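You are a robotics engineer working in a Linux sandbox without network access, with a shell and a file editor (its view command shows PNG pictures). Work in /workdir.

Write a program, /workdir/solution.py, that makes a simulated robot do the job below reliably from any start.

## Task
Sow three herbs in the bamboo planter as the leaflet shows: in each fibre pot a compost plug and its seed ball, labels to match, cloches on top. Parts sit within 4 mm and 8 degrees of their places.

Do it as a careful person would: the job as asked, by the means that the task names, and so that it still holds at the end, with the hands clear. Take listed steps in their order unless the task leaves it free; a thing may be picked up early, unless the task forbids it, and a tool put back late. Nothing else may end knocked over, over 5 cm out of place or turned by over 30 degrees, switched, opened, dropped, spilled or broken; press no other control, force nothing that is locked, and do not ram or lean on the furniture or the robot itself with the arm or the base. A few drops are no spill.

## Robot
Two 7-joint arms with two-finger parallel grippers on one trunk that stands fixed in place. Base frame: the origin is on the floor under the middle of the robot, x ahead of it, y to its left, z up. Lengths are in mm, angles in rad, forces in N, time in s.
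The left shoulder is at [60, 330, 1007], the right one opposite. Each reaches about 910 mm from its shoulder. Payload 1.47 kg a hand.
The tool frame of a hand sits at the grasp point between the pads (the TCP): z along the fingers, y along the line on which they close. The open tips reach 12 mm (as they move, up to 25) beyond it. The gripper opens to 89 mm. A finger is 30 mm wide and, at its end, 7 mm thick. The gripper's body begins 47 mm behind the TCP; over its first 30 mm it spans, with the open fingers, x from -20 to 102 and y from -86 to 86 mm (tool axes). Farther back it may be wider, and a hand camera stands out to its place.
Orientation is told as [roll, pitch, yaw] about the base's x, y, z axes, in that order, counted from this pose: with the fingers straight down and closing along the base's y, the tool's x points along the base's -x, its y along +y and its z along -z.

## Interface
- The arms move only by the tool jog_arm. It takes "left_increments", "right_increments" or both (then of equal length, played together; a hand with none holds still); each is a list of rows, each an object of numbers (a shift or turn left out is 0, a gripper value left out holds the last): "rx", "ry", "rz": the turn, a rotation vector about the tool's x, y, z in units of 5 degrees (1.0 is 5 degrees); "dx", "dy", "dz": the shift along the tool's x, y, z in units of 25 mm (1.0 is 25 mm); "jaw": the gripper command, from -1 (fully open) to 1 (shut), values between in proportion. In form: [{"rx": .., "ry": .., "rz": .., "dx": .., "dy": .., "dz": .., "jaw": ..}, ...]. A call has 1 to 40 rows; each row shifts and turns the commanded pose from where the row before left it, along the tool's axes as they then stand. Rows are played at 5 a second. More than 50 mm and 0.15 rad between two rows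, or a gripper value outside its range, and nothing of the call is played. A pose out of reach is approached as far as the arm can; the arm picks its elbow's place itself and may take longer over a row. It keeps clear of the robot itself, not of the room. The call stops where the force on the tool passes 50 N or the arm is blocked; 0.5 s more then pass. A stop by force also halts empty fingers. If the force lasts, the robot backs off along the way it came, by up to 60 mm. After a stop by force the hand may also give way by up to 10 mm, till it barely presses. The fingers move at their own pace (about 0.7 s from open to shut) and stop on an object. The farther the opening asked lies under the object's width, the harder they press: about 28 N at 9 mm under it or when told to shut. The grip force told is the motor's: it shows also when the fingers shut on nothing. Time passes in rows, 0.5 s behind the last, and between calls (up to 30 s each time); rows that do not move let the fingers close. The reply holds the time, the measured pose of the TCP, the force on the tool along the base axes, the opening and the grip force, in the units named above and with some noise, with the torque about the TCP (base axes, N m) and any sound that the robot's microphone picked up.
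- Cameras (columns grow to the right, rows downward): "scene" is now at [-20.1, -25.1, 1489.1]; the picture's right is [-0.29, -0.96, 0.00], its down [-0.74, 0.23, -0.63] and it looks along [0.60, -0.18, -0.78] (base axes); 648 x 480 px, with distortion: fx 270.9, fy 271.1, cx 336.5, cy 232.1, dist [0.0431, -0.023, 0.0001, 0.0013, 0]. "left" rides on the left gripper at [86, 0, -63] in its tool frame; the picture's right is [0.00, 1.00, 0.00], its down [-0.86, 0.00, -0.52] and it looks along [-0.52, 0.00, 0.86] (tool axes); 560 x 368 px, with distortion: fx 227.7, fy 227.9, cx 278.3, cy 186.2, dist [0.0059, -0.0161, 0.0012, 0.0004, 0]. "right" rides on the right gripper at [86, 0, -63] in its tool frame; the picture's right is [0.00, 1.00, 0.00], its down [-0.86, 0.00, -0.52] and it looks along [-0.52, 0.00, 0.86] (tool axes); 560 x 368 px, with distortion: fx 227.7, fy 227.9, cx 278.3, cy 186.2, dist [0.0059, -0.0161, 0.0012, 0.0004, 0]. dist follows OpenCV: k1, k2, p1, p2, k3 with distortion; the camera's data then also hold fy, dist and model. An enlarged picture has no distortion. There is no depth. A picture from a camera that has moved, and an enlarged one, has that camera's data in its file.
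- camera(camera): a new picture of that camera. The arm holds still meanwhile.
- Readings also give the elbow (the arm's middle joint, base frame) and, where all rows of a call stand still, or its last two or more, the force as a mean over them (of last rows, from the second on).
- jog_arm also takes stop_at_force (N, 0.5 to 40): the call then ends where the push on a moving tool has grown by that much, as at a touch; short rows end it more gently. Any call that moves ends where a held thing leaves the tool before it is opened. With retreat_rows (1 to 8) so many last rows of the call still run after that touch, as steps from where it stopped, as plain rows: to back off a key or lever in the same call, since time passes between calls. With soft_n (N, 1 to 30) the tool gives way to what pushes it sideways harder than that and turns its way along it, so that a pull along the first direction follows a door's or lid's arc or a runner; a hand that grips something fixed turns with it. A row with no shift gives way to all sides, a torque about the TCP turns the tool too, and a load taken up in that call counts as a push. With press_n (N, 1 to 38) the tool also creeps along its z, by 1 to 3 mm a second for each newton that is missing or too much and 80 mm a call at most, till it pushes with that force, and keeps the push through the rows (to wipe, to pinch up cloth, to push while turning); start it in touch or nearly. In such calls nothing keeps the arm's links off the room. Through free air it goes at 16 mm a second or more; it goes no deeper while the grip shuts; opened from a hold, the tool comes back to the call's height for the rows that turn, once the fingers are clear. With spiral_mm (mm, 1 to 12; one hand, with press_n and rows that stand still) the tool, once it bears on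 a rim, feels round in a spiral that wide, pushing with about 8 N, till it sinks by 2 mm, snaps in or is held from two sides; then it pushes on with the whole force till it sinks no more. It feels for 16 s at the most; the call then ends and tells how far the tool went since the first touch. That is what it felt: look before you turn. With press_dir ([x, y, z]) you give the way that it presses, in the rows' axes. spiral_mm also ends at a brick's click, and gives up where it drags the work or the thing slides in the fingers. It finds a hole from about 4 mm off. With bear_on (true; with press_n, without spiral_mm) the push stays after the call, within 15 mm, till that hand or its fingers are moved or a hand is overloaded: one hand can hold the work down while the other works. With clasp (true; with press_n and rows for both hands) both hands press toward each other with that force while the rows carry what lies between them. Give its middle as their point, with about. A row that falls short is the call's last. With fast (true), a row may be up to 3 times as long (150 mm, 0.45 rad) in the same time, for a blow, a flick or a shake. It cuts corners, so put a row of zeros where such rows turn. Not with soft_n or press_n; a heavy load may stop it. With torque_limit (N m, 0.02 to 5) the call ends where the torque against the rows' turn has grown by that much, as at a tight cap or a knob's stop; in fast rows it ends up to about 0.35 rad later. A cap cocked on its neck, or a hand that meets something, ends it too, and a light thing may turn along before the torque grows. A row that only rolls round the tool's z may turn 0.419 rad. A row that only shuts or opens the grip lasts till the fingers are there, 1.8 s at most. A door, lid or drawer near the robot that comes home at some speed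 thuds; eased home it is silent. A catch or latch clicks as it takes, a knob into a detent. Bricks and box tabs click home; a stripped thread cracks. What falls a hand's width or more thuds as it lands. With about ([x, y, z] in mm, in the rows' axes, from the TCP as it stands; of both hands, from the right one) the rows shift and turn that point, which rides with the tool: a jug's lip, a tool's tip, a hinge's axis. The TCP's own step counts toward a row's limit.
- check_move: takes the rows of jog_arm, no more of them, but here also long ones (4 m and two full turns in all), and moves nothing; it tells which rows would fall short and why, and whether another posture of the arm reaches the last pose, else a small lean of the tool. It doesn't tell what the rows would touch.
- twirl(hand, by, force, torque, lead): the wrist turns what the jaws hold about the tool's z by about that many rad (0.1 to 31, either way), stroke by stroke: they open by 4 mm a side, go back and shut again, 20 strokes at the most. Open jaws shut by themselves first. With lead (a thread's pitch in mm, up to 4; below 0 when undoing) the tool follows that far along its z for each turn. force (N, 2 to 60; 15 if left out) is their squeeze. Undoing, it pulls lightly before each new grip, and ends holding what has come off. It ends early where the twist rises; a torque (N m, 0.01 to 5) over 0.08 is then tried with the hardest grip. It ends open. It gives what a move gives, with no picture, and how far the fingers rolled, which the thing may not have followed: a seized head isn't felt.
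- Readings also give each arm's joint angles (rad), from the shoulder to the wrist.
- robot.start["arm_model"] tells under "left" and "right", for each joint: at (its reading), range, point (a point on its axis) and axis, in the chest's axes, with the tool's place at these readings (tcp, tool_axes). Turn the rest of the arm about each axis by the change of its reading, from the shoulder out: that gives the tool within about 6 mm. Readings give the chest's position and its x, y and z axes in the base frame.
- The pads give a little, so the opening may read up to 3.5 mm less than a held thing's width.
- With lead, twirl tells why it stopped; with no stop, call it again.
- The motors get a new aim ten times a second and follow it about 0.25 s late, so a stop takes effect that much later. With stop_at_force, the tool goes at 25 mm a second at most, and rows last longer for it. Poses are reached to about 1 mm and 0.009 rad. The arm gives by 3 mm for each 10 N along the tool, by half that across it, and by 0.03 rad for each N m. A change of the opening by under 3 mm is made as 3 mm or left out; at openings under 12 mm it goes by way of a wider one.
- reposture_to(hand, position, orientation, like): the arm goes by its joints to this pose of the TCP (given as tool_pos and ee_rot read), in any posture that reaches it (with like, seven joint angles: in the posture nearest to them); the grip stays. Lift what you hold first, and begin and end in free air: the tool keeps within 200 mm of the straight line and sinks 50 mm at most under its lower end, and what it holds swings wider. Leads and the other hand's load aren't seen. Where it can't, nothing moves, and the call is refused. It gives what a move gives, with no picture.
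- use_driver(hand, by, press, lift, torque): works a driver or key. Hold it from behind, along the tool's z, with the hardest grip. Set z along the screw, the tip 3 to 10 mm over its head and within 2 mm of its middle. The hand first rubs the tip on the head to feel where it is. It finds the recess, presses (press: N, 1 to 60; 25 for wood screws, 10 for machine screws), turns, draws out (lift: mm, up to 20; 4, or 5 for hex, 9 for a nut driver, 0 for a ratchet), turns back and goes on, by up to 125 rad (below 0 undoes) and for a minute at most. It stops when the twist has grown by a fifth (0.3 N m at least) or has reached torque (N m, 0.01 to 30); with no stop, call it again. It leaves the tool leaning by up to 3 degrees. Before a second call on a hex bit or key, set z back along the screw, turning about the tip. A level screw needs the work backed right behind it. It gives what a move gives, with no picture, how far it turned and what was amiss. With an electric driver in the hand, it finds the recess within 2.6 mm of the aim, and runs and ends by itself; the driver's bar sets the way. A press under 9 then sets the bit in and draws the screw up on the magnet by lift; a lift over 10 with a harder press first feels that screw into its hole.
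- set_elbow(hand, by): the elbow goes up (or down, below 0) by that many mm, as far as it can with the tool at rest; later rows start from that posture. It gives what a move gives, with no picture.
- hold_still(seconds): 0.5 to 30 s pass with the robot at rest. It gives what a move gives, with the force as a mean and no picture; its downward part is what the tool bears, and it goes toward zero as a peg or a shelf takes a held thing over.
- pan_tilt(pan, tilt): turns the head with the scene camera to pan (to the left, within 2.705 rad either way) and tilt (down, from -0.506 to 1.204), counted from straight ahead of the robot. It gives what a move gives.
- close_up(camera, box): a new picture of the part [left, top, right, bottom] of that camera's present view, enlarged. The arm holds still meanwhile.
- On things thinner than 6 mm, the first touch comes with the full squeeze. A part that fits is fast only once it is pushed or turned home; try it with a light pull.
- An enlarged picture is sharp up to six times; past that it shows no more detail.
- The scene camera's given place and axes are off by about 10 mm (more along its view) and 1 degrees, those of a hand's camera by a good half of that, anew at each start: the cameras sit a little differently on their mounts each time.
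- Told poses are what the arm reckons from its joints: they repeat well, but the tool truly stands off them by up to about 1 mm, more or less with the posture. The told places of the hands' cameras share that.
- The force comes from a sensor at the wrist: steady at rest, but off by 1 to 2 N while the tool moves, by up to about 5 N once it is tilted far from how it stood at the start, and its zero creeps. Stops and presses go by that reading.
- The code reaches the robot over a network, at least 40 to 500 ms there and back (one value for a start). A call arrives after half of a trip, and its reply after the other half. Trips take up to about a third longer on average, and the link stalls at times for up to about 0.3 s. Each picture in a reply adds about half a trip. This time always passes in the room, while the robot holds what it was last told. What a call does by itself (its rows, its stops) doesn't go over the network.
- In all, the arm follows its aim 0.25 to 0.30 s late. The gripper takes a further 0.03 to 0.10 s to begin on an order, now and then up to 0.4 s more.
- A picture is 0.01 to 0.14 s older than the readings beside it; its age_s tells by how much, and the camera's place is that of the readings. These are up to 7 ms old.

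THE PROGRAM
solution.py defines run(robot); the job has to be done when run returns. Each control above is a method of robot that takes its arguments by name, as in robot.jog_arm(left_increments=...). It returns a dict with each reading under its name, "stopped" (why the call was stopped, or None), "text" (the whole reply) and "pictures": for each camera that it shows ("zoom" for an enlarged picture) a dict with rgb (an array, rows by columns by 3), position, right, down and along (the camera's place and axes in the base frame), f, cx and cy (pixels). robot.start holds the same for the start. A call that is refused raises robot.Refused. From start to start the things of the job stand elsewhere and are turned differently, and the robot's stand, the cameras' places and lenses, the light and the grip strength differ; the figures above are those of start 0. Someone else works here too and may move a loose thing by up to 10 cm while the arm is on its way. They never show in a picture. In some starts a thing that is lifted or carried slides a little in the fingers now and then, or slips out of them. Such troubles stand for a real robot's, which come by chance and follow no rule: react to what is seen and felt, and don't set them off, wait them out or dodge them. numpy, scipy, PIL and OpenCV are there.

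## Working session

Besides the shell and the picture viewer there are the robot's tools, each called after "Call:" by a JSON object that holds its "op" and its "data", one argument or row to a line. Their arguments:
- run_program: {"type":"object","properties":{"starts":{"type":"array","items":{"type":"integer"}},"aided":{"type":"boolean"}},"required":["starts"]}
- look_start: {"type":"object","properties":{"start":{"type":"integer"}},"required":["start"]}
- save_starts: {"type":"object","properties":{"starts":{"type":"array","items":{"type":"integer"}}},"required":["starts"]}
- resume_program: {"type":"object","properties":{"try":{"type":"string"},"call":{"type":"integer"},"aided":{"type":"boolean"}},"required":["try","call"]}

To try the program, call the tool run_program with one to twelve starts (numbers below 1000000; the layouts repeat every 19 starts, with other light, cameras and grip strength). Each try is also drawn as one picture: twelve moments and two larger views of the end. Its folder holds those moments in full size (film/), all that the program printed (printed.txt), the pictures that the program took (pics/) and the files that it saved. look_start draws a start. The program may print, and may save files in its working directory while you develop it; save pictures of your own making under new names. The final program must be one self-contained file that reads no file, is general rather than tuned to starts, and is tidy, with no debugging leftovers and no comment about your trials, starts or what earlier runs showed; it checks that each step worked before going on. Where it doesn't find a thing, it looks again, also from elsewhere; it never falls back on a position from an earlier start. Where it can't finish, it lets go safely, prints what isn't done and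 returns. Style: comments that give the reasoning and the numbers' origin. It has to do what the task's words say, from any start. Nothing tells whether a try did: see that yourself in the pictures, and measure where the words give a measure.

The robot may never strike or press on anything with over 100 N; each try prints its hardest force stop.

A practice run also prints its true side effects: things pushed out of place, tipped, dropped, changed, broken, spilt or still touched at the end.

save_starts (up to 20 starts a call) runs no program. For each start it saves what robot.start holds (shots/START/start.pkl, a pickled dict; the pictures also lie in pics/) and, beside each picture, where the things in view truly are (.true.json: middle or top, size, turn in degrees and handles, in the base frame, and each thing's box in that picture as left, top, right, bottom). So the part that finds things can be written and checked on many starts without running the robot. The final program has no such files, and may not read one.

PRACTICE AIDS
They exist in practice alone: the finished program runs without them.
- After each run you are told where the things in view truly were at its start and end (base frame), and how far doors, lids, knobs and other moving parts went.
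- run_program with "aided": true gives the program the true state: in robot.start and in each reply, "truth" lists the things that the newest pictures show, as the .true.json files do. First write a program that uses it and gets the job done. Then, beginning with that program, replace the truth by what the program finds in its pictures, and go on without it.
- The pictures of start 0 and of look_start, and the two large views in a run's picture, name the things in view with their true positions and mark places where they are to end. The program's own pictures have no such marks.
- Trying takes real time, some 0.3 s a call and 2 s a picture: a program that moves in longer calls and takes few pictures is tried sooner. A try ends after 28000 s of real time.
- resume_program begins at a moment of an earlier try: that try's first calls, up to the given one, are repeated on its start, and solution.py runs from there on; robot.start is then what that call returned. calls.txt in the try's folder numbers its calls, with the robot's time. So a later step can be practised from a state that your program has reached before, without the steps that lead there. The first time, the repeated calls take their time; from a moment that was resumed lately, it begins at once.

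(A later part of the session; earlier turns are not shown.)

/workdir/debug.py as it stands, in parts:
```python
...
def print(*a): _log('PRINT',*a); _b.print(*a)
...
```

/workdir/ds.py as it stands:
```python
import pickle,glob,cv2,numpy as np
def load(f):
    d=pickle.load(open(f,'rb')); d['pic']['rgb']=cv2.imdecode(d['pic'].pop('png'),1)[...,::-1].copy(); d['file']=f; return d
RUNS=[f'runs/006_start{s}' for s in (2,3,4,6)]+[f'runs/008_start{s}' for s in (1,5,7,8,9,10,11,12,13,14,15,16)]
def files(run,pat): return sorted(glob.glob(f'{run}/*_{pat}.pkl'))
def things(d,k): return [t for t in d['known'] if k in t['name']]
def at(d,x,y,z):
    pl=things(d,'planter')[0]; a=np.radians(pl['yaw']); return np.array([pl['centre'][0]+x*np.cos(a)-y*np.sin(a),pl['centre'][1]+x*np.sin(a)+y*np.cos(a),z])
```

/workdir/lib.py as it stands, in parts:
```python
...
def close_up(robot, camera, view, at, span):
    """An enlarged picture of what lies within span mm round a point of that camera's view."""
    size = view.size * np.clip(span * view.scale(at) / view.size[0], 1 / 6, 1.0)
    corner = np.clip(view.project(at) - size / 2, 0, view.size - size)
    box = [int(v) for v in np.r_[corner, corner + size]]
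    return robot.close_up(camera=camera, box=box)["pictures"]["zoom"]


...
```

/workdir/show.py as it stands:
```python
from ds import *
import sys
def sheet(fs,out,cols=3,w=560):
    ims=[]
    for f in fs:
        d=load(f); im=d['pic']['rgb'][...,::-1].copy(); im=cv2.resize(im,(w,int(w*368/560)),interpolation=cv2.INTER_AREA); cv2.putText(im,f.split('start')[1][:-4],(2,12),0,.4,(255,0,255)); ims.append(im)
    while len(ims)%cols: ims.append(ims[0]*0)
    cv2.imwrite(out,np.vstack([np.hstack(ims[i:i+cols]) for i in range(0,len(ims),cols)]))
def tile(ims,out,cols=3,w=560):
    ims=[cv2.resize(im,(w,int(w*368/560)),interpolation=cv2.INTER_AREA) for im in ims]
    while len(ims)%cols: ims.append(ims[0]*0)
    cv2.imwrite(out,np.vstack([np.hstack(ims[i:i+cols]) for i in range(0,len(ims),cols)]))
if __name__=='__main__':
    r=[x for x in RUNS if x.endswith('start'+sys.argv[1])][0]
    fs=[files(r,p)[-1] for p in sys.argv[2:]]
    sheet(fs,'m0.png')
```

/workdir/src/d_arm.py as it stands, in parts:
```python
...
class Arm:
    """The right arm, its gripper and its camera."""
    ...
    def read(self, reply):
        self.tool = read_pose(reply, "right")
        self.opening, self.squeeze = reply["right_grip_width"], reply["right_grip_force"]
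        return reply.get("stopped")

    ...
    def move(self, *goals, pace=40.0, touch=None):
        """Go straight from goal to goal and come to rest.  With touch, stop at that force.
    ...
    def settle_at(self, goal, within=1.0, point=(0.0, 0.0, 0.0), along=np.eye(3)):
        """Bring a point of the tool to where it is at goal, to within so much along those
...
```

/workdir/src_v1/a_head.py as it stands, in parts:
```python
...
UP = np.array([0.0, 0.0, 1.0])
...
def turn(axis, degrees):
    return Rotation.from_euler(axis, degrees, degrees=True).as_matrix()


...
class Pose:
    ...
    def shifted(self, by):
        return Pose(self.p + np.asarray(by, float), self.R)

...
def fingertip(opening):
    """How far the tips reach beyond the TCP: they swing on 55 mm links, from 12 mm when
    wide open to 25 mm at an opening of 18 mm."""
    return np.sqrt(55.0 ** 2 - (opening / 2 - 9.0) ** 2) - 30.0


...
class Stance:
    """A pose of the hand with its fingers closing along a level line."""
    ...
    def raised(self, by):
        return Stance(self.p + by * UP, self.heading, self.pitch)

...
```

View /workdir/m0.png

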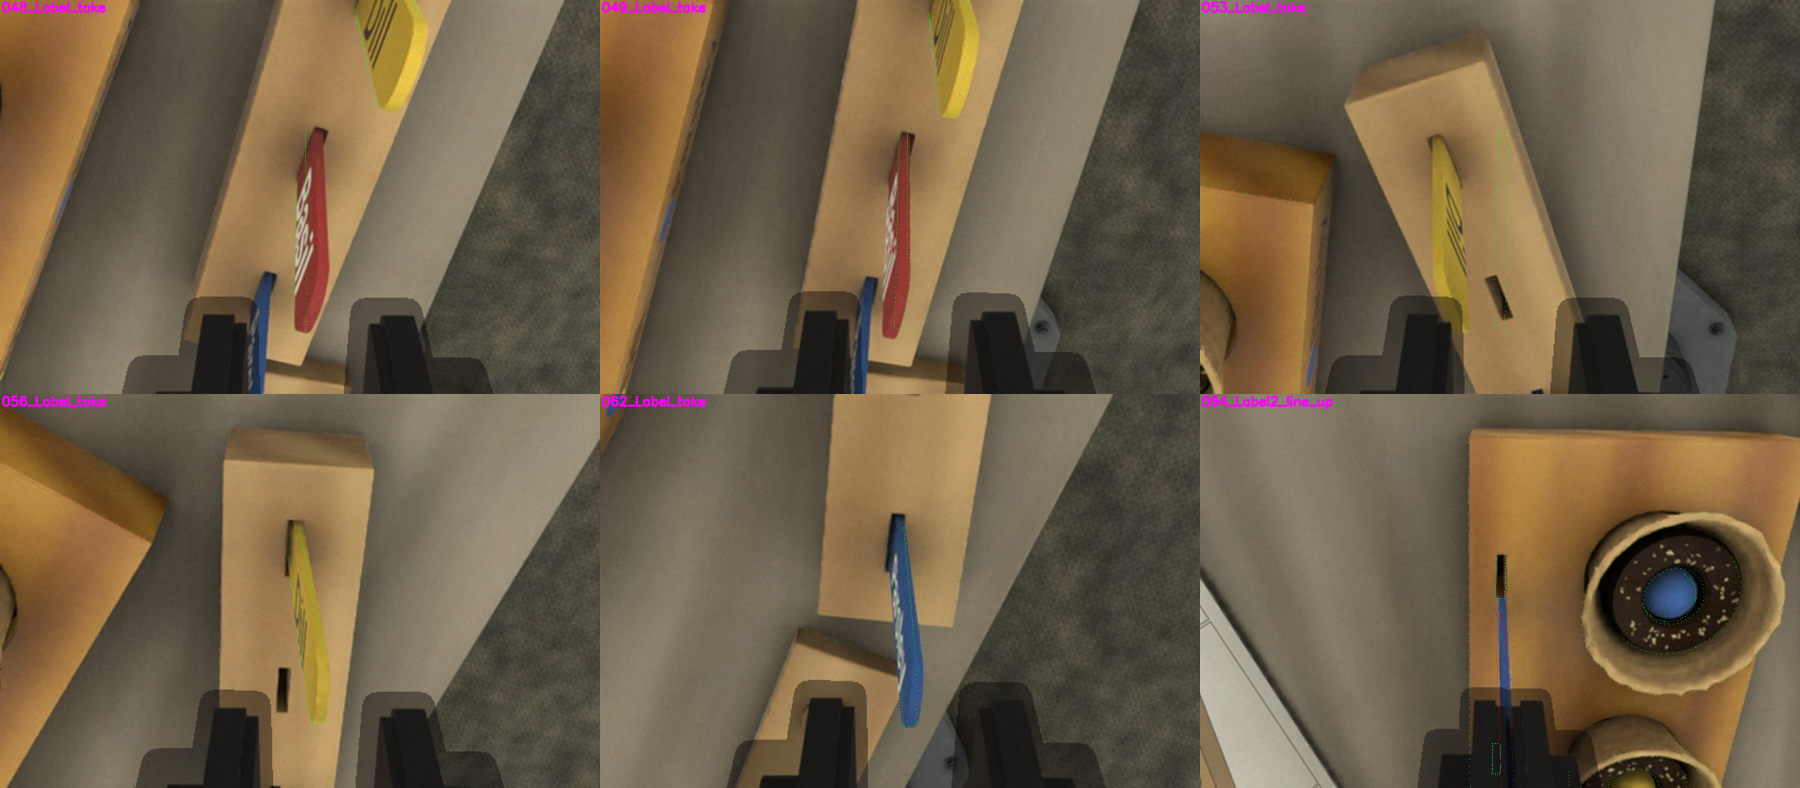

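```bash
cd /workdir && for s in 1 2 3 4 5 6; do echo "== $s"; grep -A4 -E "jaws 53.0" runs/014_start$s/log.txt | grep -E "jaws 53|move|reply" | sed -E 's/err.*F \[/F [/' | cut -c1-170; done; grep -E "SURVEY|misfit" runs/014_start1/log.txt | cut -c1-200
```

```text
== 1
[31 84s]   jaws 53.0 54.3 3.8
[32 86s]   move [562.9 -77.8 838.6] 135 0.0 top 839 {'pace': 12.0} F [-0.6, 0.2, 0.1] 54.3 3.0 
[33 90s]   move [ 726.6 -300.2  844.5] 135 0.0 top 854 {'pace': 30.0} F [-0.1, 0.3, 0.2] 54.3 3.4 
[46 109s]   jaws 53.0 50.9 17.8
[47 111s]    reply ['stopped in row 5 (right hand): the held thing left the tool; the commanded pose is now the measured one'] [448.0, -66.9, 837.4] [-0.5, 0.5, 0.4] 52.8
[49 114s]   move [448.1 -66.9 889.2] 135 0.2 top 889 {'pace': 15.0} F [-0.3, 0.1, 0.3] 69.9 0.1 
[60 139s]   jaws 53.0 54.3 4.0
[61 140s]   move [450.7 -68.3 839.5] 135 0.2 top 840 {'pace': 12.0} F [-0.1, 0.4, -0.1] 54.3 3.1 
[62 144s]   move [ 667.2 -236.9  845. ] 135 0.2 top 855 {'pace': 30.0} F [-0.7, 0.3, 0.0] 54.3 4.1 
[74 164s]   jaws 53.0 55.9 8.5
[75 165s]    reply ['stopped in row 4 (right hand): the held thing left the tool; the commanded pose is now the measured one'] [360.9, -131.3, 837.0] [-0.7, 0.3, 0.0] 54.
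[77 168s]   move [ 361.1 -131.3  889.2] 135 -0.2 top 889 {'pace': 15.0} F [0.0, 0.3, -0.1] 69.9 0.1 
[88 190s]   jaws 53.0 54.3 3.6
[89 192s]   move [ 360.6 -132.7  838.1] 135 0.2 top 838 {'pace': 12.0} F [-0.1, 0.5, -0.1] 54.3 3.2 
[90 196s]   move [ 606.3 -171.6  844.4] 135 0.2 top 854 {'pace': 30.0} F [-0.4, 0.8, 0.3] 54.3 3.0 
== 2
[22 58s]   jaws 53.0 54.2 5.6
[23 60s]   move [475.1 -97.  837.2] 135 0.1 top 837 {'pace': 12.0} F [0.0, 0.1, -0.1] 54.2 4.2 
[24 64s]   move [ 697.6 -313.6  844.3] 135 0.1 top 854 {'pace': 30.0} F [0.1, 0.1, -0.3] 54.2 5.0 
[36 82s]   jaws 53.0 54.9 4.1
[37 84s]   move [542.3 -23.5 836.5] 135 0.0 top 836 {'pace': 12.0} F [0.0, 0.2, -0.2] 54.9 4.2 
[38 88s]   move [ 643.  -244.8  843.5] 135 0.0 top 854 {'pace': 30.0} F [0.1, -0.1, 0.0] 54.9 3.4 
[52 108s]   jaws 53.0 54.9 4.7
[53 109s]   move [ 393.3 -154.3  836.6] 135 0.1 top 837 {'pace': 12.0} F [0.3, 0.1, -0.1] 54.2 4.1 
[54 113s]   move [ 586.9 -176.3  843.7] 135 0.1 top 854 {'pace': 30.0} F [-0.1, -0.1, 0.4] 54.2 4.2 
== 3
[22 56s]   jaws 53.0 54.4 4.4
[23 57s]   move [481.4 -94.  838.3] 135 0.3 top 838 {'pace': 12.0} F [0.3, 0.0, -0.1] 54.0 4.4 
[24 61s]   move [ 721.8 -272.7  845.3] 135 0.3 top 855 {'pace': 30.0} F [0.1, 0.1, 0.1] 54.0 4.5 
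[25 62s]   move [ 721.8 -272.7  845.3] 135 0.3 top 845 {} F [0.2, -0.1, 0.1] 54.0 4.5 
[45 98s]   jaws 53.0 54.4 5.7
[46 99s]   move [ 439.  -126.7  839.6] 135 0.1 top 840 {'pace': 12.0} F [0.5, -0.1, 0.0] 54.4 5.1 
[47 103s]   move [ 652.4 -219.   845.2] 135 0.1 top 855 {'pace': 30.0} F [0.4, 0.0, 0.0] 54.4 6.0 
[58 118s]   jaws 53.0 54.4 5.9
[59 119s]   move [565.8  22.2 837.6] 135 0.0 top 838 {'pace': 12.0} F [0.3, 0.3, 0.1] 54.4 4.9 
[60 123s]   move [ 583.6 -164.7  844.7] 135 0.0 top 855 {'pace': 30.0} F [0.1, 0.2, 0.2] 54.4 5.4 
== 4
[23 59s]   jaws 53.0 54.8 5.1
[24 61s]   move [452.  -84.5 836.4] 105 0.2 top 836 {'pace': 12.0} F [0.0, 0.4, -0.2] 54.4 4.6 
[25 65s]   move [ 717.7 -265.5  843.5] 135 0.2 top 854 {'pace': 30.0} F [-0.2, 0.0, 0.1] 54.4 4.9 
[26 66s]   move [ 717.7 -265.5  843.5] 135 0.2 top 844 {} F [-0.3, -0.1, 0.2] 54.4 4.6 
[37 82s]   jaws 53.0 55.2 4.3
[38 84s]   move [557.3  35.8 837.1] 135 0.3 top 837 {'pace': 12.0} F [-0.2, 0.1, -0.2] 55.2 4.3 
[39 87s]   move [ 654.  -203.7  844.1] 135 0.3 top 854 {'pace': 30.0} F [-0.3, 0.1, 0.1] 55.2 3.7 
[40 89s]   move [ 654.  -203.7  844.1] 135 0.3 top 844 {} F [-0.5, 0.2, -0.2] 55.2 4.2 
[51 104s]   jaws 53.0 54.8 5.7
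[52 106s]   move [ 392.  -154.5  837. ] 135 0.1 top 837 {'pace': 12.0} F [-0.3, 0.0, -0.3] 54.8 4.9 
[53 110s]   move [ 591.3 -141.8  844. ] 135 0.1 top 854 {'pace': 30.0} F [-0.2, 0.2, -0.2] 54.8 5.2 
== 5
[22 60s]   jaws 53.0 55.6 5.5
[23 62s]   move [ 491.8 -118.8  837.1] 120 0.2 top 837 {'pace': 12.0} F [-0.2, 0.1, -0.2] 55.3 4.4 
[24 65s]   move [ 700.6 -314.8  844.1] 120 0.2 top 854 {'pace': 30.0} F [-0.2, 0.0, -0.1] 55.3 3.8 
[47 103s]   jaws 53.0 54.7 4.3
[48 105s]   move [ 400.9 -162.7  837.4] 120 0.1 top 837 {'pace': 12.0} F [0.0, 0.1, -0.2] 54.4 3.5 
[49 108s]   move [ 650.9 -241.3  844.4] 120 0.1 top 854 {'pace': 30.0} F [-0.2, 0.1, 0.0] 54.4 3.6 
[71 148s]   jaws 53.0 55.6 5.2
[72 150s]   move [680.6  72.5 840.6] 180 10.1 top 841 {'pace': 12.0} F [-0.2, 0.3, -0.4] 55.3 4.2 
[73 151s]   move [ 599.9 -166.   844.8] 120 10.1 top 955 {'pace': 30.0} F [0.1, 0.3, -0.2] 55.3 4.0 
[74 154s]   move [ 599.9 -166.   844.8] 120 10.1 top 845 {} F [0.1, 0.3, -0.1] 55.3 3.8 
== 6
[23 61s]   jaws 53.0 53.9 4.6
[24 63s]   move [468.4 -90.7 838.2] 180 0.2 top 838 {'pace': 12.0} F [0.0, -0.1, -0.1] 53.9 3.6 
[25 67s]   move [ 710.5 -287.8  845.3] 150 0.2 top 855 {'pace': 30.0} F [-0.2, -0.1, 0.0] 53.9 4.2 
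[38 87s]   jaws 53.0 54.8 4.6
[39 89s]   move [ 407.5 -157.7  837.7] 150 0.0 top 838 {'pace': 12.0} F [-0.2, 0.1, -0.3] 54.8 4.1 
[40 92s]   move [ 636.2 -239.9  844.8] 150 0.0 top 855 {'pace': 30.0} F [-0.5, 0.1, 0.0] 54.8 4.1 
[55 114s]   jaws 53.0 54.5 5.7
[56 116s]   move [525.7 -18.4 838.8] 150 0.0 top 839 {'pace': 12.0} F [-0.5, 0.3, 0.1] 54.5 4.9 
[57 119s]   move [ 562.  -192.9  845.8] 150 0.0 top 856 {'pace': 30.0} F [-0.2, -0.3, 0.5] 54.5 5.5 
[16 32s] misfit [0.54 0.7  0.45 0.46]
[16 32s] SURVEY 15 [ 673.83 -228.68  773.16] -46.8 mount [ 4.74  1.53 -2.37] [ 0.08  0.15 -0.26] ['red', 'yellow', 'blue'] [674.05 -42.83 739.16] [('fibre pot', [546.0, -26.0, 739.0]), ('fibre pot', [
```

```bash
cd /workdir && sed -n 44,48p runs/014_start1/calls.txt | cut -c1-300; sed -n 72,76p runs/014_start1/calls.txt | cut -c1-300; python dl.py 014_start1 18 19 20 24 25 26
```

```text
44 106.5 s jog_arm
45 107.6 s jog_arm
46 109.0 s jog_arm
47 110.8 s jog_arm
48 111.9 s jog_arm
72 160.4 s jog_arm
73 161.6 s jog_arm
74 163.5 s jog_arm
75 164.8 s jog_arm
76 166.0 s jog_arm
```

View /workdir/m0.png

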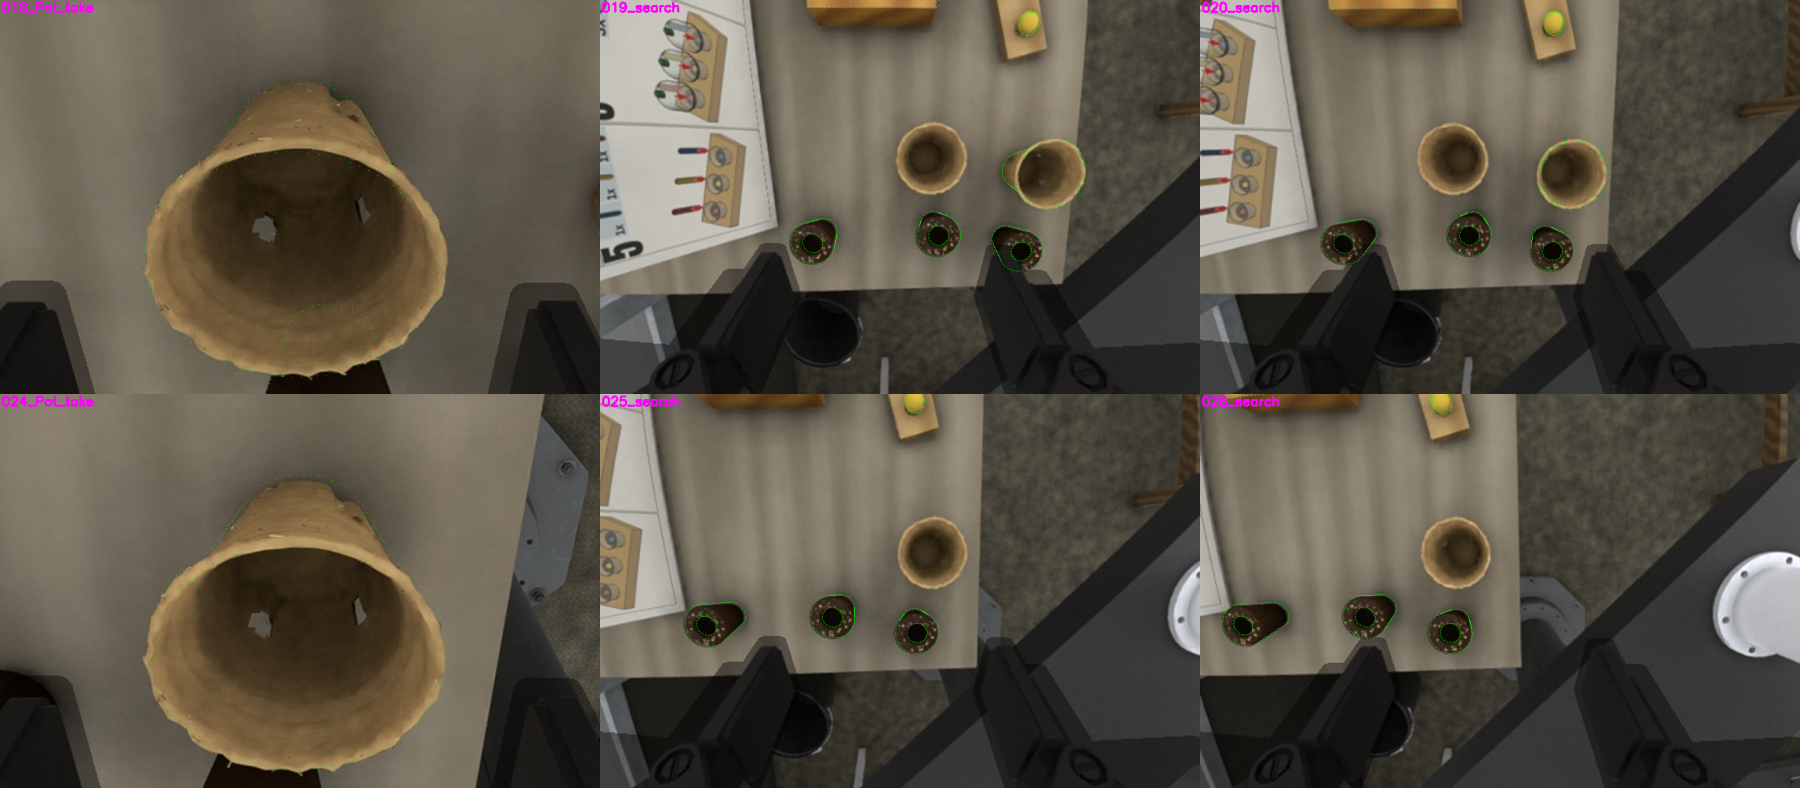

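```bash
cd /workdir && grep -l "left the tool" runs/*/log.txt runs/*/printed.txt 2>/dev/null; cat > solution.py <<'E'
import numpy as np
def run(robot):
    def show(tag,r):
        ex=[l[:200] for l in r['text'].split('\n') if not l.startswith(('left','right','chest','head'))]
        T=[(t['centre'],t['tilt'],t.get('size')) for t in r.get('truth',[]) if 'pot' in t['name'] and abs(t['centre'][0]-r['right_tool_pos'][0])<30]
        print(tag,r['right_tool_pos'],r['right_grip_width'],r['right_grip_force'],r['right_force'],ex,T)
    def jaw(o): show(f'jaw {o}',robot.jog_arm(right_increments=[{'jaw':1-2*o/89}]))
    def pic(): show('  pic',robot.camera(camera='right'))
    jaw(53); pic()
    show('hold',robot.hold_still(seconds=1)); pic()
    for k in range(4):
        jaw(70); jaw(62); pic(); jaw(53); pic()
    for k in range(4):
        jaw(78); jaw(53); pic()
    jaw(78)
    for o in (66,62,59,56,53,50): jaw(o); pic()
    jaw(78)
E
```

```text
runs/008_start1/log.txt
runs/013_start1/log.txt
runs/014_start1/log.txt
runs/014_start4/log.txt
runs/004_start0/printed.txt
runs/006_start3/printed.txt
runs/006_start6/printed.txt
```

Call:
{"op": "resume_program", "data": {
  "try": "014_start1",
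  "call": 45,
  "aided": true
}}

```text
start 1: the program crashed; ended at 109 s after 2 calls; force stops 0; side effects: sow pot is still touched; picture: runs/015_start1/film.png
truly, at the start (base frame, mm): bamboo planter middle [675.0, -230.0, 757.0], turned -47.0 degrees; fibre pot middle [362.0, -131.0, 769.0], turned -35.0 degrees; compost plug middle [315.0, -64.0, 761.0], turned -23.0 degrees; red seed ball middle [555.0, -277.0, 761.0], turned -31.0 degrees; red basil label middle [649.0, -365.0, 794.0], turned -45.0 degrees; clear cloche middle [747.0, -478.0, 780.0], turned -50.0 degrees; fibre pot middle [450.0, -68.0, 769.0], turned -31.0 degrees; compost plug middle [389.0, -17.0, 761.0], turned -42.0 degrees; yellow seed ball middle [470.0, -225.0, 761.0], turned -31.0 degrees; yellow dill label middle [684.0, -401.0, 794.0], turned -45.0 degrees; clear cloche middle [818.0, -401.0, 780.0], turned -51.0 degrees; fibre pot middle [550.0, -27.0, 769.0], turned -31.0 degrees; compost plug middle [479.0, 78.0, 761.0], turned -43.0 degrees; blue seed ball middle [512.0, -251.0, 761.0], turned -31.0 degrees; blue parsley label middle [614.0, -330.0, 794.0], turned -45.0 degrees; clear cloche middle [842.0, -550.0, 780.0], turned -50.0 degrees
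truly, at the end (base frame, mm): bamboo planter middle [675.0, -230.0, 757.0], turned -47.0 degrees; fibre pot middle [362.0, -131.0, 769.0], turned -35.0 degrees; compost plug middle [315.0, -64.0, 761.0], turned -23.0 degrees; red seed ball middle [555.0, -277.0, 761.0], turned -31.0 degrees; red basil label middle [649.0, -365.0, 794.0], turned -45.0 degrees; clear cloche middle [747.0, -478.0, 780.0], turned -50.0 degrees; fibre pot middle [449.0, -68.0, 769.0], turned -30.0 degrees; compost plug middle [389.0, -17.0, 761.0], turned -42.0 degrees; yellow seed ball middle [470.0, -225.0, 761.0], turned -31.0 degrees; yellow dill label middle [684.0, -401.0, 794.0], turned -45.0 degrees; clear cloche middle [818.0, -401.0, 780.0], turned -51.0 degrees; fibre pot middle [728.0, -302.0, 777.0], turned -30.0 degrees; compost plug middle [479.0, 78.0, 761.0], turned -43.0 degrees; blue seed ball middle [512.0, -251.0, 761.0], turned -31.0 degrees; blue parsley label middle [614.0, -330.0, 794.0], turned -45.0 degrees; clear cloche middle [842.0, -550.0, 780.0], turned -50.0 degrees
jaw 53 [447.7, -66.7, 804.7] 50.9 17.7 [-2.7, -1.3, 8.6] ['time: 109.0'] [([449.0, -68.0, 769.0], 0, [62.0, 62.0, 58.0])]
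Traceback (most recent call last):
  File "solution.py", line 9, in run
    jaw(53); pic()
             ~~~^^
  File "solution.py", line 8, in pic
    def pic(): show('  pic',robot.camera(camera='right'))
               ~~~~^^^^^^^^^^^^^^^^^^^^^^^^^^^^^^^^^^^^^^
  File "solution.py", line 5, in show
    T=[(t['centre'],t['tilt'],t.get('size')) for t in r.get('truth',[]) if 'pot' in t['name'] and abs(t['centre'][0]-r['right_tool_pos'][0])<30]
                                                                                                                     ~^^^^^^^^^^^^^^^^^^
KeyError: 'right_tool_pos'
```

```bash
cd /workdir && cat > solution.py <<'E'
import numpy as np
def run(robot):
    def show(tag,r):
        ex=[l[:100] for l in r['text'].split('\n') if not l.startswith(('left','right','chest','head'))]
        T=[(t['centre'],t['tilt']) for t in r.get('truth',[]) if 'pot' in t['name'] and abs(t['centre'][0]-448)<30]
        print(tag,r['right_tool_pos'],r['right_grip_width'],r['right_grip_force'],r['right_force'],ex,T)
    def jaw(o): show(f'jaw {o}',robot.jog_arm(right_increments=[{'jaw':1-2*o/89}]))
    def pic(): robot.close_up(camera='right',box=[100,130,460,368])
    pic(); jaw(53); pic()
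    show('hold',robot.hold_still(seconds=1)); pic()
    for k in range(4):
        jaw(70); jaw(62); jaw(53)
    for k in range(4):
        jaw(78); jaw(53)
    jaw(78)
    for o in (66,62,59,56,53,50): jaw(o); pic()
    jaw(78)
E
```

```text
(no output)
```

Call:
{"op": "resume_program", "data": {
  "try": "014_start1",
  "call": 45,
  "aided": true
}}

```text
start 1: the program ran to its end; ended at 151 s after 39 calls; force stops 0; side effects: none; picture: runs/016_start1/film.png
truly, at the start (base frame, mm): bamboo planter middle [675.0, -230.0, 757.0], turned -47.0 degrees; fibre pot middle [362.0, -131.0, 769.0], turned -35.0 degrees; compost plug middle [315.0, -64.0, 761.0], turned -23.0 degrees; red seed ball middle [555.0, -277.0, 761.0], turned -31.0 degrees; red basil label middle [649.0, -365.0, 794.0], turned -45.0 degrees; clear cloche middle [747.0, -478.0, 780.0], turned -50.0 degrees; fibre pot middle [450.0, -68.0, 769.0], turned -31.0 degrees; compost plug middle [389.0, -17.0, 761.0], turned -42.0 degrees; yellow seed ball middle [470.0, -225.0, 761.0], turned -31.0 degrees; yellow dill label middle [684.0, -401.0, 794.0], turned -45.0 degrees; clear cloche middle [818.0, -401.0, 780.0], turned -51.0 degrees; fibre pot middle [550.0, -27.0, 769.0], turned -31.0 degrees; compost plug middle [479.0, 78.0, 761.0], turned -43.0 degrees; blue seed ball middle [512.0, -251.0, 761.0], turned -31.0 degrees; blue parsley label middle [614.0, -330.0, 794.0], turned -45.0 degrees; clear cloche middle [842.0, -550.0, 780.0], turned -50.0 degrees
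truly, at the end (base frame, mm): bamboo planter middle [675.0, -230.0, 757.0], turned -47.0 degrees; fibre pot middle [362.0, -131.0, 769.0], turned -35.0 degrees; compost plug middle [315.0, -64.0, 761.0], turned -23.0 degrees; red seed ball middle [555.0, -277.0, 761.0], turned -31.0 degrees; red basil label middle [649.0, -365.0, 794.0], turned -45.0 degrees; clear cloche middle [747.0, -478.0, 780.0], turned -50.0 degrees; fibre pot middle [450.0, -67.0, 769.0], turned -30.0 degrees; compost plug middle [389.0, -17.0, 761.0], turned -42.0 degrees; yellow seed ball middle [470.0, -225.0, 761.0], turned -31.0 degrees; yellow dill label middle [684.0, -401.0, 794.0], turned -45.0 degrees; clear cloche middle [818.0, -401.0, 780.0], turned -51.0 degrees; fibre pot middle [728.0, -302.0, 777.0], turned -30.0 degrees; compost plug middle [479.0, 78.0, 761.0], turned -43.0 degrees; blue seed ball middle [512.0, -251.0, 761.0], turned -31.0 degrees; blue parsley label middle [614.0, -330.0, 794.0], turned -45.0 degrees; clear cloche middle [842.0, -550.0, 780.0], turned -50.0 degrees
803.2] 61.9 0.1 [-0.1, 0.0, 0.2] ['time: 122.4'] [([449.0, -68.0, 769.0], 0)]
jaw 53 [447.7, -66.8, 804.2] 54.3 3.6 [-0.5, 0.3, 2.3] ['time: 123.9'] [([449.0, -68.0, 769.0], 0)]
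jaw 70 [447.6, -66.8, 802.9] 69.9 0.0 [-0.2, 0.2, -0.2] ['time: 125.0'] [([449.0, -68.0, 769.0], 0)]
jaw 62 [447.6, -66.8, 803.0] 62.3 0.0 [-0.3, 0.3, 0.2] ['time: 126.2'] [([449.0, -68.0, 769.0], 0)]
jaw 53 [447.6, -66.8, 803.3] 54.7 8.9 [-0.7, 0.3, 3.0] ['time: 128.1', 'stopped in row 1 (right hand): the held thing left the tool; the commanded pose is now the measured '] [([449.0, -67.0, 769.0], 0)]
jaw 78 [447.5, -66.9, 803.4] 78.3 0.0 [-0.3, 0.6, 0.5] ['time: 129.4'] [([449.0, -68.0, 769.0], 0)]
jaw 53 [447.9, -66.4, 804.7] 52.8 7.7 [-0.9, 0.3, 3.9] ['time: 130.6'] [([450.0, -67.0, 769.0], 0)]
jaw 78 [447.7, -66.4, 804.9] 78.3 0.0 [-0.4, 0.5, 0.2] ['time: 132.1'] [([449.0, -67.0, 769.0], 0)]
jaw 53 [447.7, -66.1, 806.0] 50.5 19.6 [-2.2, -0.3, 5.0] ['time: 133.5'] [([450.0, -67.0, 769.0], 0)]
jaw 78 [447.8, -66.4, 805.4] 77.5 0.1 [-0.2, 0.5, -0.3] ['time: 134.6'] [([450.0, -67.0, 769.0], 0)]
jaw 53 [448.0, -66.2, 805.9] 54.3 4.0 [-1.0, -0.4, 2.7] ['time: 136.0'] [([450.0, -67.0, 769.0], 0)]
jaw 78 [447.9, -66.0, 804.7] 77.9 0.0 [0.0, 0.5, 0.3] ['time: 137.1'] [([450.0, -67.0, 769.0], 0)]
jaw 53 [448.1, -66.2, 806.2] 51.3 20.4 [-1.0, 0.4, 4.8] ['time: 138.4'] [([450.0, -67.0, 769.0], 0)]
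jaw 78 [448.0, -66.4, 804.7] 77.5 0.1 [-0.5, 0.5, 0.1] ['time: 139.6'] [([450.0, -67.0, 769.0], 0)]
jaw 66 [448.0, -66.5, 804.7] 65.7 0.2 [-0.6, 0.4, 0.1] ['time: 140.7'] [([450.0, -67.0, 769.0], 0)]
jaw 62 [448.0, -66.5, 804.7] 61.6 0.0 [-0.3, 0.3, 0.3] ['time: 142.5'] [([450.0, -67.0, 769.0], 0)]
jaw 59 [448.0, -66.4, 804.9] 59.3 1.4 [-0.4, 0.4, 0.6] ['time: 143.7'] [([450.0, -67.0, 769.0], 0)]
jaw 56 [448.2, -66.3, 804.8] 57.4 1.9 [-0.3, 0.3, 0.2] ['time: 145.6', 'stopped in row 1 (right hand): the held thing left the tool; the commanded pose is now the measured '] [([450.0, -67.0, 770.0], 0)]
jaw 53 [448.2, -66.2, 804.4] 57.4 7.2 [-0.1, 0.6, 0.4] ['time: 147.8', 'stopped in row 1 (right hand): the held thing left the tool; the commanded pose is now the measured '] [([450.0, -67.0, 770.0], 0)]
jaw 50 [448.5, -65.6, 804.8] 52.1 7.0 [-0.3, 0.5, 1.2] ['time: 149.0', 'stopped in row 1 (right hand): the held thing left the tool; the commanded pose is now the measured '] [([450.0, -67.0, 769.0], 1)]
jaw 78 [448.5, -65.7, 804.9] 78.3 0.0 [-0.2, 0.3, -0.3] ['time: 150.4'] [([450.0, -67.0, 769.0], 0)]
```

```bash
cd /workdir && head -12 runs/016_start1/printed.txt | cut -c1-200; ls runs/016_start1/pics; cat show.py; python - <<'E'
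import cv2,glob
from show import tile
fs=sorted(glob.glob('runs/016_start1/pics/*zoom*.png'))
tile([cv2.imread(f) for f in fs[:9]],'m0.png',3,600)
E
```

```text
jaw 53 [447.6, -67.1, 803.1] 54.3 4.8 [0.0, 0.5, 0.3] ['time: 109.9', 'stopped in row 1 (right hand): the held thing left the tool; the commanded pose is now the measured '] [([449.0, -68.0, 769.0], 0
hold [447.6, -67.1, 803.3] 53.6 4.4 [-0.5, 0.8, 1.3] ['time: 112.0'] [([449.0, -68.0, 769.0], 0)]
jaw 70 [447.5, -67.1, 803.2] 70.3 0.0 [-0.4, 0.3, 0.3] ['time: 113.4'] [([449.0, -68.0, 769.0], 0)]
jaw 62 [447.6, -67.1, 803.3] 62.3 0.1 [0.0, 0.3, 0.4] ['time: 114.6'] [([449.0, -68.0, 769.0], 0)]
jaw 53 [447.5, -67.0, 803.3] 54.7 7.1 [-0.3, 0.3, 1.7] ['time: 116.5', 'stopped in row 1 (right hand): the held thing left the tool; the commanded pose is now the measured '] [([449.0, -68.0, 769.0], 
jaw 70 [447.5, -67.0, 803.5] 69.5 0.2 [-0.2, 0.4, 0.1] ['time: 117.8'] [([449.0, -68.0, 769.0], 0)]
jaw 62 [447.5, -67.0, 803.5] 61.6 0.1 [-0.5, 0.5, 0.3] ['time: 119.0'] [([449.0, -68.0, 769.0], 0)]
jaw 53 [447.5, -66.9, 804.2] 54.0 3.9 [-0.4, 0.5, 2.0] ['time: 120.1'] [([449.0, -68.0, 769.0], 0)]
jaw 70 [447.4, -66.9, 803.1] 69.9 0.1 [-0.4, 0.2, 0.1] ['time: 121.3'] [([449.0, -68.0, 769.0], 0)]
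jaw 62 [447.5, -66.9, 803.2] 61.9 0.1 [-0.1, 0.0, 0.2] ['time: 122.4'] [([449.0, -68.0, 769.0], 0)]
jaw 53 [447.7, -66.8, 804.2] 54.3 3.6 [-0.5, 0.3, 2.3] ['time: 123.9'] [([449.0, -68.0, 769.0], 0)]
jaw 70 [447.6, -66.8, 802.9] 69.9 0.0 [-0.2, 0.2, -0.2] ['time: 125.0'] [([449.0, -68.0, 769.0], 0)]
061_zoom.json
061_zoom.png
063_zoom.json
063_zoom.png
065_zoom.json
065_zoom.png
093_zoom.json
093_zoom.png
095_zoom.json
095_zoom.png
097_zoom.json
097_zoom.png
099_zoom.json
099_zoom.png
101_zoom.json
101_zoom.png
104_zoom.json
104_zoom.png
from ds import *
import sys
def sheet(fs,out,cols=3,w=560):
    ims=[]
    for f in fs:
        d=load(f); im=d['pic']['rgb'][...,::-1].copy(); im=cv2.resize(im,(w,int(w*368/560)),interpolation=cv2.INTER_AREA); cv2.putText(im,f.split('start')[1][:-4],(2,12),0,.4,(255,0,255)); ims.append(im)
    while len(ims)%cols: ims.append(ims[0]*0)
    cv2.imwrite(out,np.vstack([np.hstack(ims[i:i+cols]) for i in range(0,len(ims),cols)]))
def tile(ims,out,cols=3,w=560):
    ims=[cv2.resize(im,(w,int(w*368/560)),interpolation=cv2.INTER_AREA) for im in ims]
    while len(ims)%cols: ims.append(ims[0]*0)
    cv2.imwrite(out,np.vstack([np.hstack(ims[i:i+cols]) for i in range(0,len(ims),cols)]))
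if __name__=='__main__':
    r=[x for x in RUNS if x.endswith('start'+sys.argv[1])][0]
    fs=[files(r,p)[-1] for p in sys.argv[2:]]
    sheet(fs,'m0.png')
```

View /workdir/m0.png

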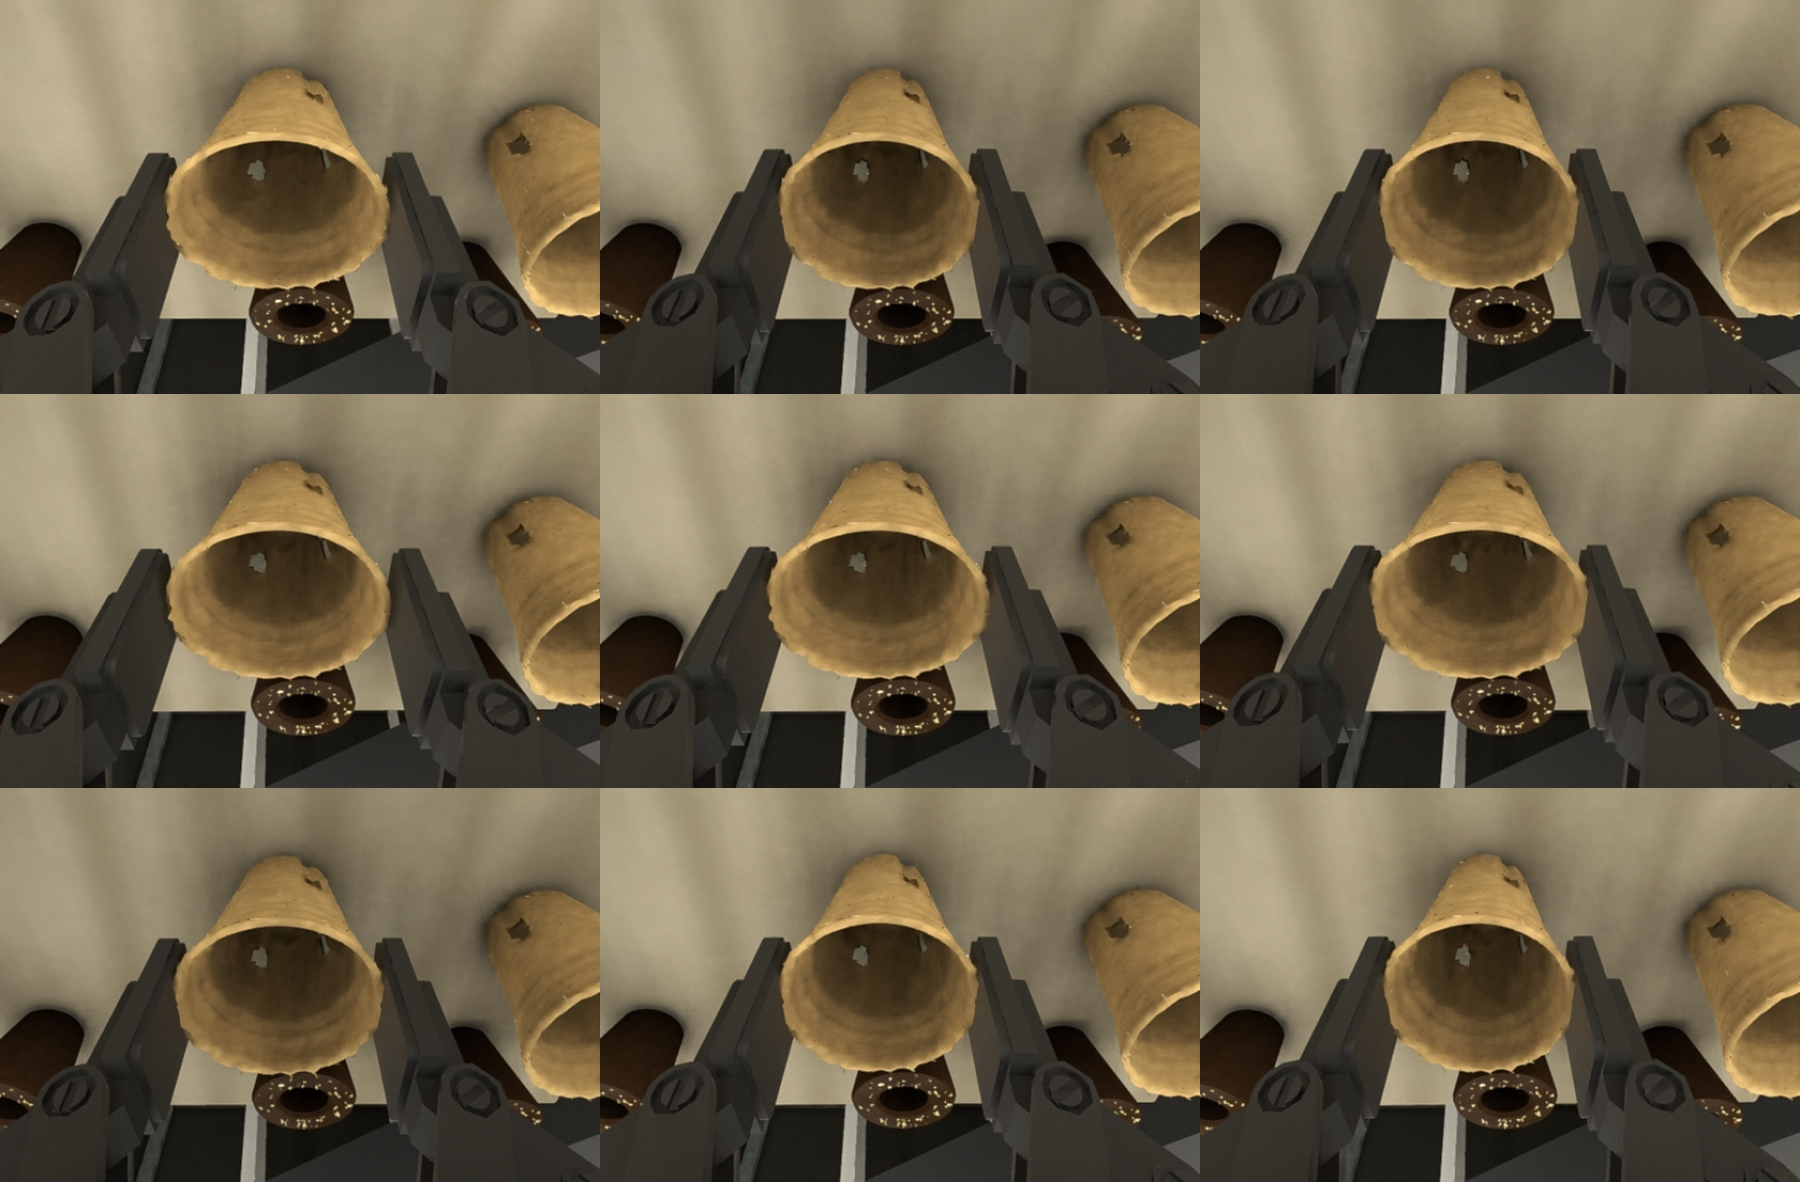

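```bash
cd /workdir && cat src/a_head.py src/b_view.py src/c_parts.py src/d_arm.py > solution.py && cat >> solution.py <<'E'

def run(robot):
    arm=Arm.__new__(Arm); arm.robot=robot; arm.read(robot.start); arm.aim=arm.tool; arm.load=None
    def jaw(o):
        r=robot.jog_arm(right_increments=[{'jaw':1-2*o/89}]); arm.read(r); return r
    def s(r): return f"{r['right_grip_width']}/{r['right_grip_force']}{'!' if r['stopped'] else ''}"
    def pot():
        r=robot.camera(camera='right')
        return min([t for t in r['truth'] if 'pot' in t['name']],key=lambda t:abs(t['centre'][0]-448))
    jaw(78)
    for dx,dz,h,o in [(0,0,135,53),(0,0,140,53),(0,0,145,53),(0,0,150,53),(0,0,155,53),(0,0,160,53),(0,0,130,53),(0,0,125,53),(0,0,120,53),(3,0,135,53),(-3,0,135,53),(0,8,135,53),(0,-8,135,53),(0,0,135,50),(0,0,135,47),(0,0,135,56)]:
        t=pot(); c=np.array([t['centre'][0],t['centre'][1],803.+dz])+turn('z',h)@[dx,0,0]
        g=Stance(c,h,0); arm.move(g); arm.settle_at(g,.7)
        jaw(62); out=[s(jaw(o))]
        for k in range(3): out.append(s(robot.hold_still(seconds=0.5)))
        a=arm.stance
        ok=arm.move(a.raised(15),pace=12); out.append(f'lift {ok} {arm.opening}/{arm.squeeze}')
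        for k in range(2): out.append(s(robot.hold_still(seconds=0.5)))
        t2=pot(); arm.move(a,pace=5); jaw(78)
        print(dx,dz,h,o,'yaw',t['yaw'],' '.join(out),'z',t2['centre'][2],t2['tilt'])
E
```

```text
(no output)
```

Call:
{"op": "resume_program", "data": {
  "try": "014_start1",
  "call": 45,
  "aided": true
}}

```text
start 1: the program ran to its end; ended at 374 s after 222 calls; force stops 0; side effects: none; picture: runs/017_start1/film.png
truly, at the start (base frame, mm): bamboo planter middle [675.0, -230.0, 757.0], turned -47.0 degrees; fibre pot middle [362.0, -131.0, 769.0], turned -35.0 degrees; compost plug middle [315.0, -64.0, 761.0], turned -23.0 degrees; red seed ball middle [555.0, -277.0, 761.0], turned -31.0 degrees; red basil label middle [649.0, -365.0, 794.0], turned -45.0 degrees; clear cloche middle [747.0, -478.0, 780.0], turned -50.0 degrees; fibre pot middle [450.0, -68.0, 769.0], turned -31.0 degrees; compost plug middle [389.0, -17.0, 761.0], turned -42.0 degrees; yellow seed ball middle [470.0, -225.0, 761.0], turned -31.0 degrees; yellow dill label middle [684.0, -401.0, 794.0], turned -45.0 degrees; clear cloche middle [818.0, -401.0, 780.0], turned -51.0 degrees; fibre pot middle [550.0, -27.0, 769.0], turned -31.0 degrees; compost plug middle [479.0, 78.0, 761.0], turned -43.0 degrees; blue seed ball middle [512.0, -251.0, 761.0], turned -31.0 degrees; blue parsley label middle [614.0, -330.0, 794.0], turned -45.0 degrees; clear cloche middle [842.0, -550.0, 780.0], turned -50.0 degrees
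truly, at the end (base frame, mm): bamboo planter middle [675.0, -230.0, 757.0], turned -47.0 degrees; fibre pot middle [362.0, -131.0, 769.0], turned -35.0 degrees; compost plug middle [315.0, -64.0, 761.0], turned -23.0 degrees; red seed ball middle [555.0, -277.0, 761.0], turned -31.0 degrees; red basil label middle [649.0, -365.0, 794.0], turned -45.0 degrees; clear cloche middle [747.0, -478.0, 780.0], turned -50.0 degrees; fibre pot middle [464.0, -51.0, 769.0], turned -30.0 degrees; compost plug middle [389.0, -17.0, 761.0], turned -42.0 degrees; yellow seed ball middle [470.0, -225.0, 761.0], turned -31.0 degrees; yellow dill label middle [684.0, -401.0, 794.0], turned -45.0 degrees; clear cloche middle [818.0, -401.0, 780.0], turned -51.0 degrees; fibre pot middle [728.0, -302.0, 777.0], turned -30.0 degrees; compost plug middle [479.0, 78.0, 761.0], turned -43.0 degrees; blue seed ball middle [512.0, -251.0, 761.0], turned -31.0 degrees; blue parsley label middle [614.0, -330.0, 794.0], turned -45.0 degrees; clear cloche middle [842.0, -550.0, 780.0], turned -50.0 degrees
0 0 135 53 yaw -31.0 53.6/6.1 53.2/8.1 52.1/22.0 54.3/3.1 lift True 54.3/3.8 54.3/3.4 54.3/3.2 z 785.0 0
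0 0 140 53 yaw -30.0 54.0/0.1 56.6/0.1 50.9/0.0 49.0/14.2 lift False 53.2/0.6 53.2/0.2 53.2/0.2 z 768.0 0
0 0 145 53 yaw -25.0 53.6/5.9 54.0/5.9 53.6/4.0 53.6/4.3 lift True 53.6/4.1 53.6/4.1 53.6/4.8 z 784.0 0
0 0 150 53 yaw -24.0 53.6/7.4 54.0/5.1 54.0/5.8 54.7/9.2 lift False 55.9/8.3 54.3/4.0 54.3/4.0 z 771.0 0
0 0 155 53 yaw -21.0 54.3/5.0 54.3/5.4 54.3/4.5 54.3/4.9 lift True 54.0/4.4 54.0/4.1 54.0/4.2 z 784.0 0
0 0 160 53 yaw -21.0 54.3/5.3 54.3/4.8 54.3/5.1 54.3/4.8 lift True 54.0/4.4 54.0/4.8 54.0/4.5 z 783.0 0
0 0 130 53 yaw -21.0 54.3/5.1 54.3/5.6 54.3/5.3 54.3/4.7 lift True 54.0/4.5 54.0/4.8 54.0/4.5 z 783.0 0
0 0 125 53 yaw -20.0 54.3/5.4 54.3/5.1 54.3/5.1 54.3/4.7 lift True 54.0/4.3 54.0/4.1 54.0/4.5 z 783.0 0
0 0 120 53 yaw -20.0 54.7/4.5 54.7/3.7 54.7/4.2 54.3/4.0 lift True 54.3/3.5 54.3/3.8 54.3/3.9 z 783.0 0
3 0 135 53 yaw -20.0 54.3/4.6 54.3/4.9 54.3/4.6 54.3/4.8 lift True 54.0/4.3 54.0/4.5 54.0/4.0 z 783.0 0
-3 0 135 53 yaw -20.0 54.3/5.2 54.3/5.1 54.3/4.7 54.0/5.0 lift True 54.0/4.0 54.0/3.9 54.0/4.3 z 784.0 0
0 8 135 53 yaw -21.0 54.7/4.8 54.7/4.3 54.7/3.8 54.7/4.3 lift True 50.9/19.8 54.3/0.1 54.3/0.0 z 769.0 0
0 -8 135 53 yaw -25.0 51.7/21.9 53.6/9.7 53.6/4.7 53.6/4.0 lift True 53.6/3.0 53.6/3.9 53.6/3.4 z 785.0 0
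0 0 135 50 yaw -27.0 50.9/8.9 51.7/6.6 51.3/4.6 51.3/4.7 lift True 51.3/4.7 51.3/4.3 51.3/4.6 z 785.0 1
0 0 135 47 yaw -29.0 49.0/7.7 49.0/7.8 49.0/7.4 49.0/8.0 lift True 48.6/7.7 48.6/7.4 48.6/7.6 z 784.0 0
0 0 135 56 yaw -30.0 56.2/1.1! 55.9/0.7 55.9/0.7 55.9/0.6 lift True 55.9/0.9 55.9/1.0 55.9/0.6 z 784.0 0
```

```bash
cd /workdir && cat src/a_head.py src/b_view.py src/c_parts.py src/d_arm.py > solution.py && cat >> solution.py <<'E'

def run(robot):
    arm=Arm.__new__(Arm); arm.robot=robot; arm.read(robot.start); arm.aim=arm.tool; arm.load=None
    def jaw(o,**k):
        r=robot.jog_arm(right_increments=[{'jaw':1-2*o/89,**k}]); arm.read(r); return r
    def s(r): return f"{r['right_grip_width']}/{r['right_grip_force']}{'!' if r['stopped'] else ''}"
    def pot(r): return min([t for t in r['truth'] if 'pot' in t['name']],key=lambda t:np.linalg.norm(t['centre']-arm.tool.p))
    robot.camera(camera='right')
    r=jaw(78); F=open('exp.txt','w')
    for h in (135,140,150,130,143,137,147):
      for o,rise in [(53,0),(53,1),(50,0),(50,1),(47,0),(47,1)]:
        t=pot(r); c=np.array([t['centre'][0]-1.2,t['centre'][1]+.2-.8,803.])
        g=Stance(c,h,0); arm.move(g)
        jaw(62)
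        up=rise*(fingertip(o+1)-fingertip(62)+1)
        r=jaw(o,dz=-up/25); arm.aim=arm.aim.shifted(up*UP); out=[s(r),f"Fz {r['right_force'][2]}"]
        out.append(s(robot.hold_still(seconds=0.5)))
        a=arm.stance
        ok=arm.move(a.raised(15),pace=12); out.append(f'lift {ok} {arm.opening}/{arm.squeeze}')
        r=robot.hold_still(seconds=1.0); out.append(s(r))
        t2=pot(r); arm.move(a,pace=5); r=jaw(78)
        print(h,o,rise,'yaw',t['yaw'],' '.join(out),'z',t2['centre'][2],t2['tilt'],file=F,flush=True)
E
```

```text
(no output)
```

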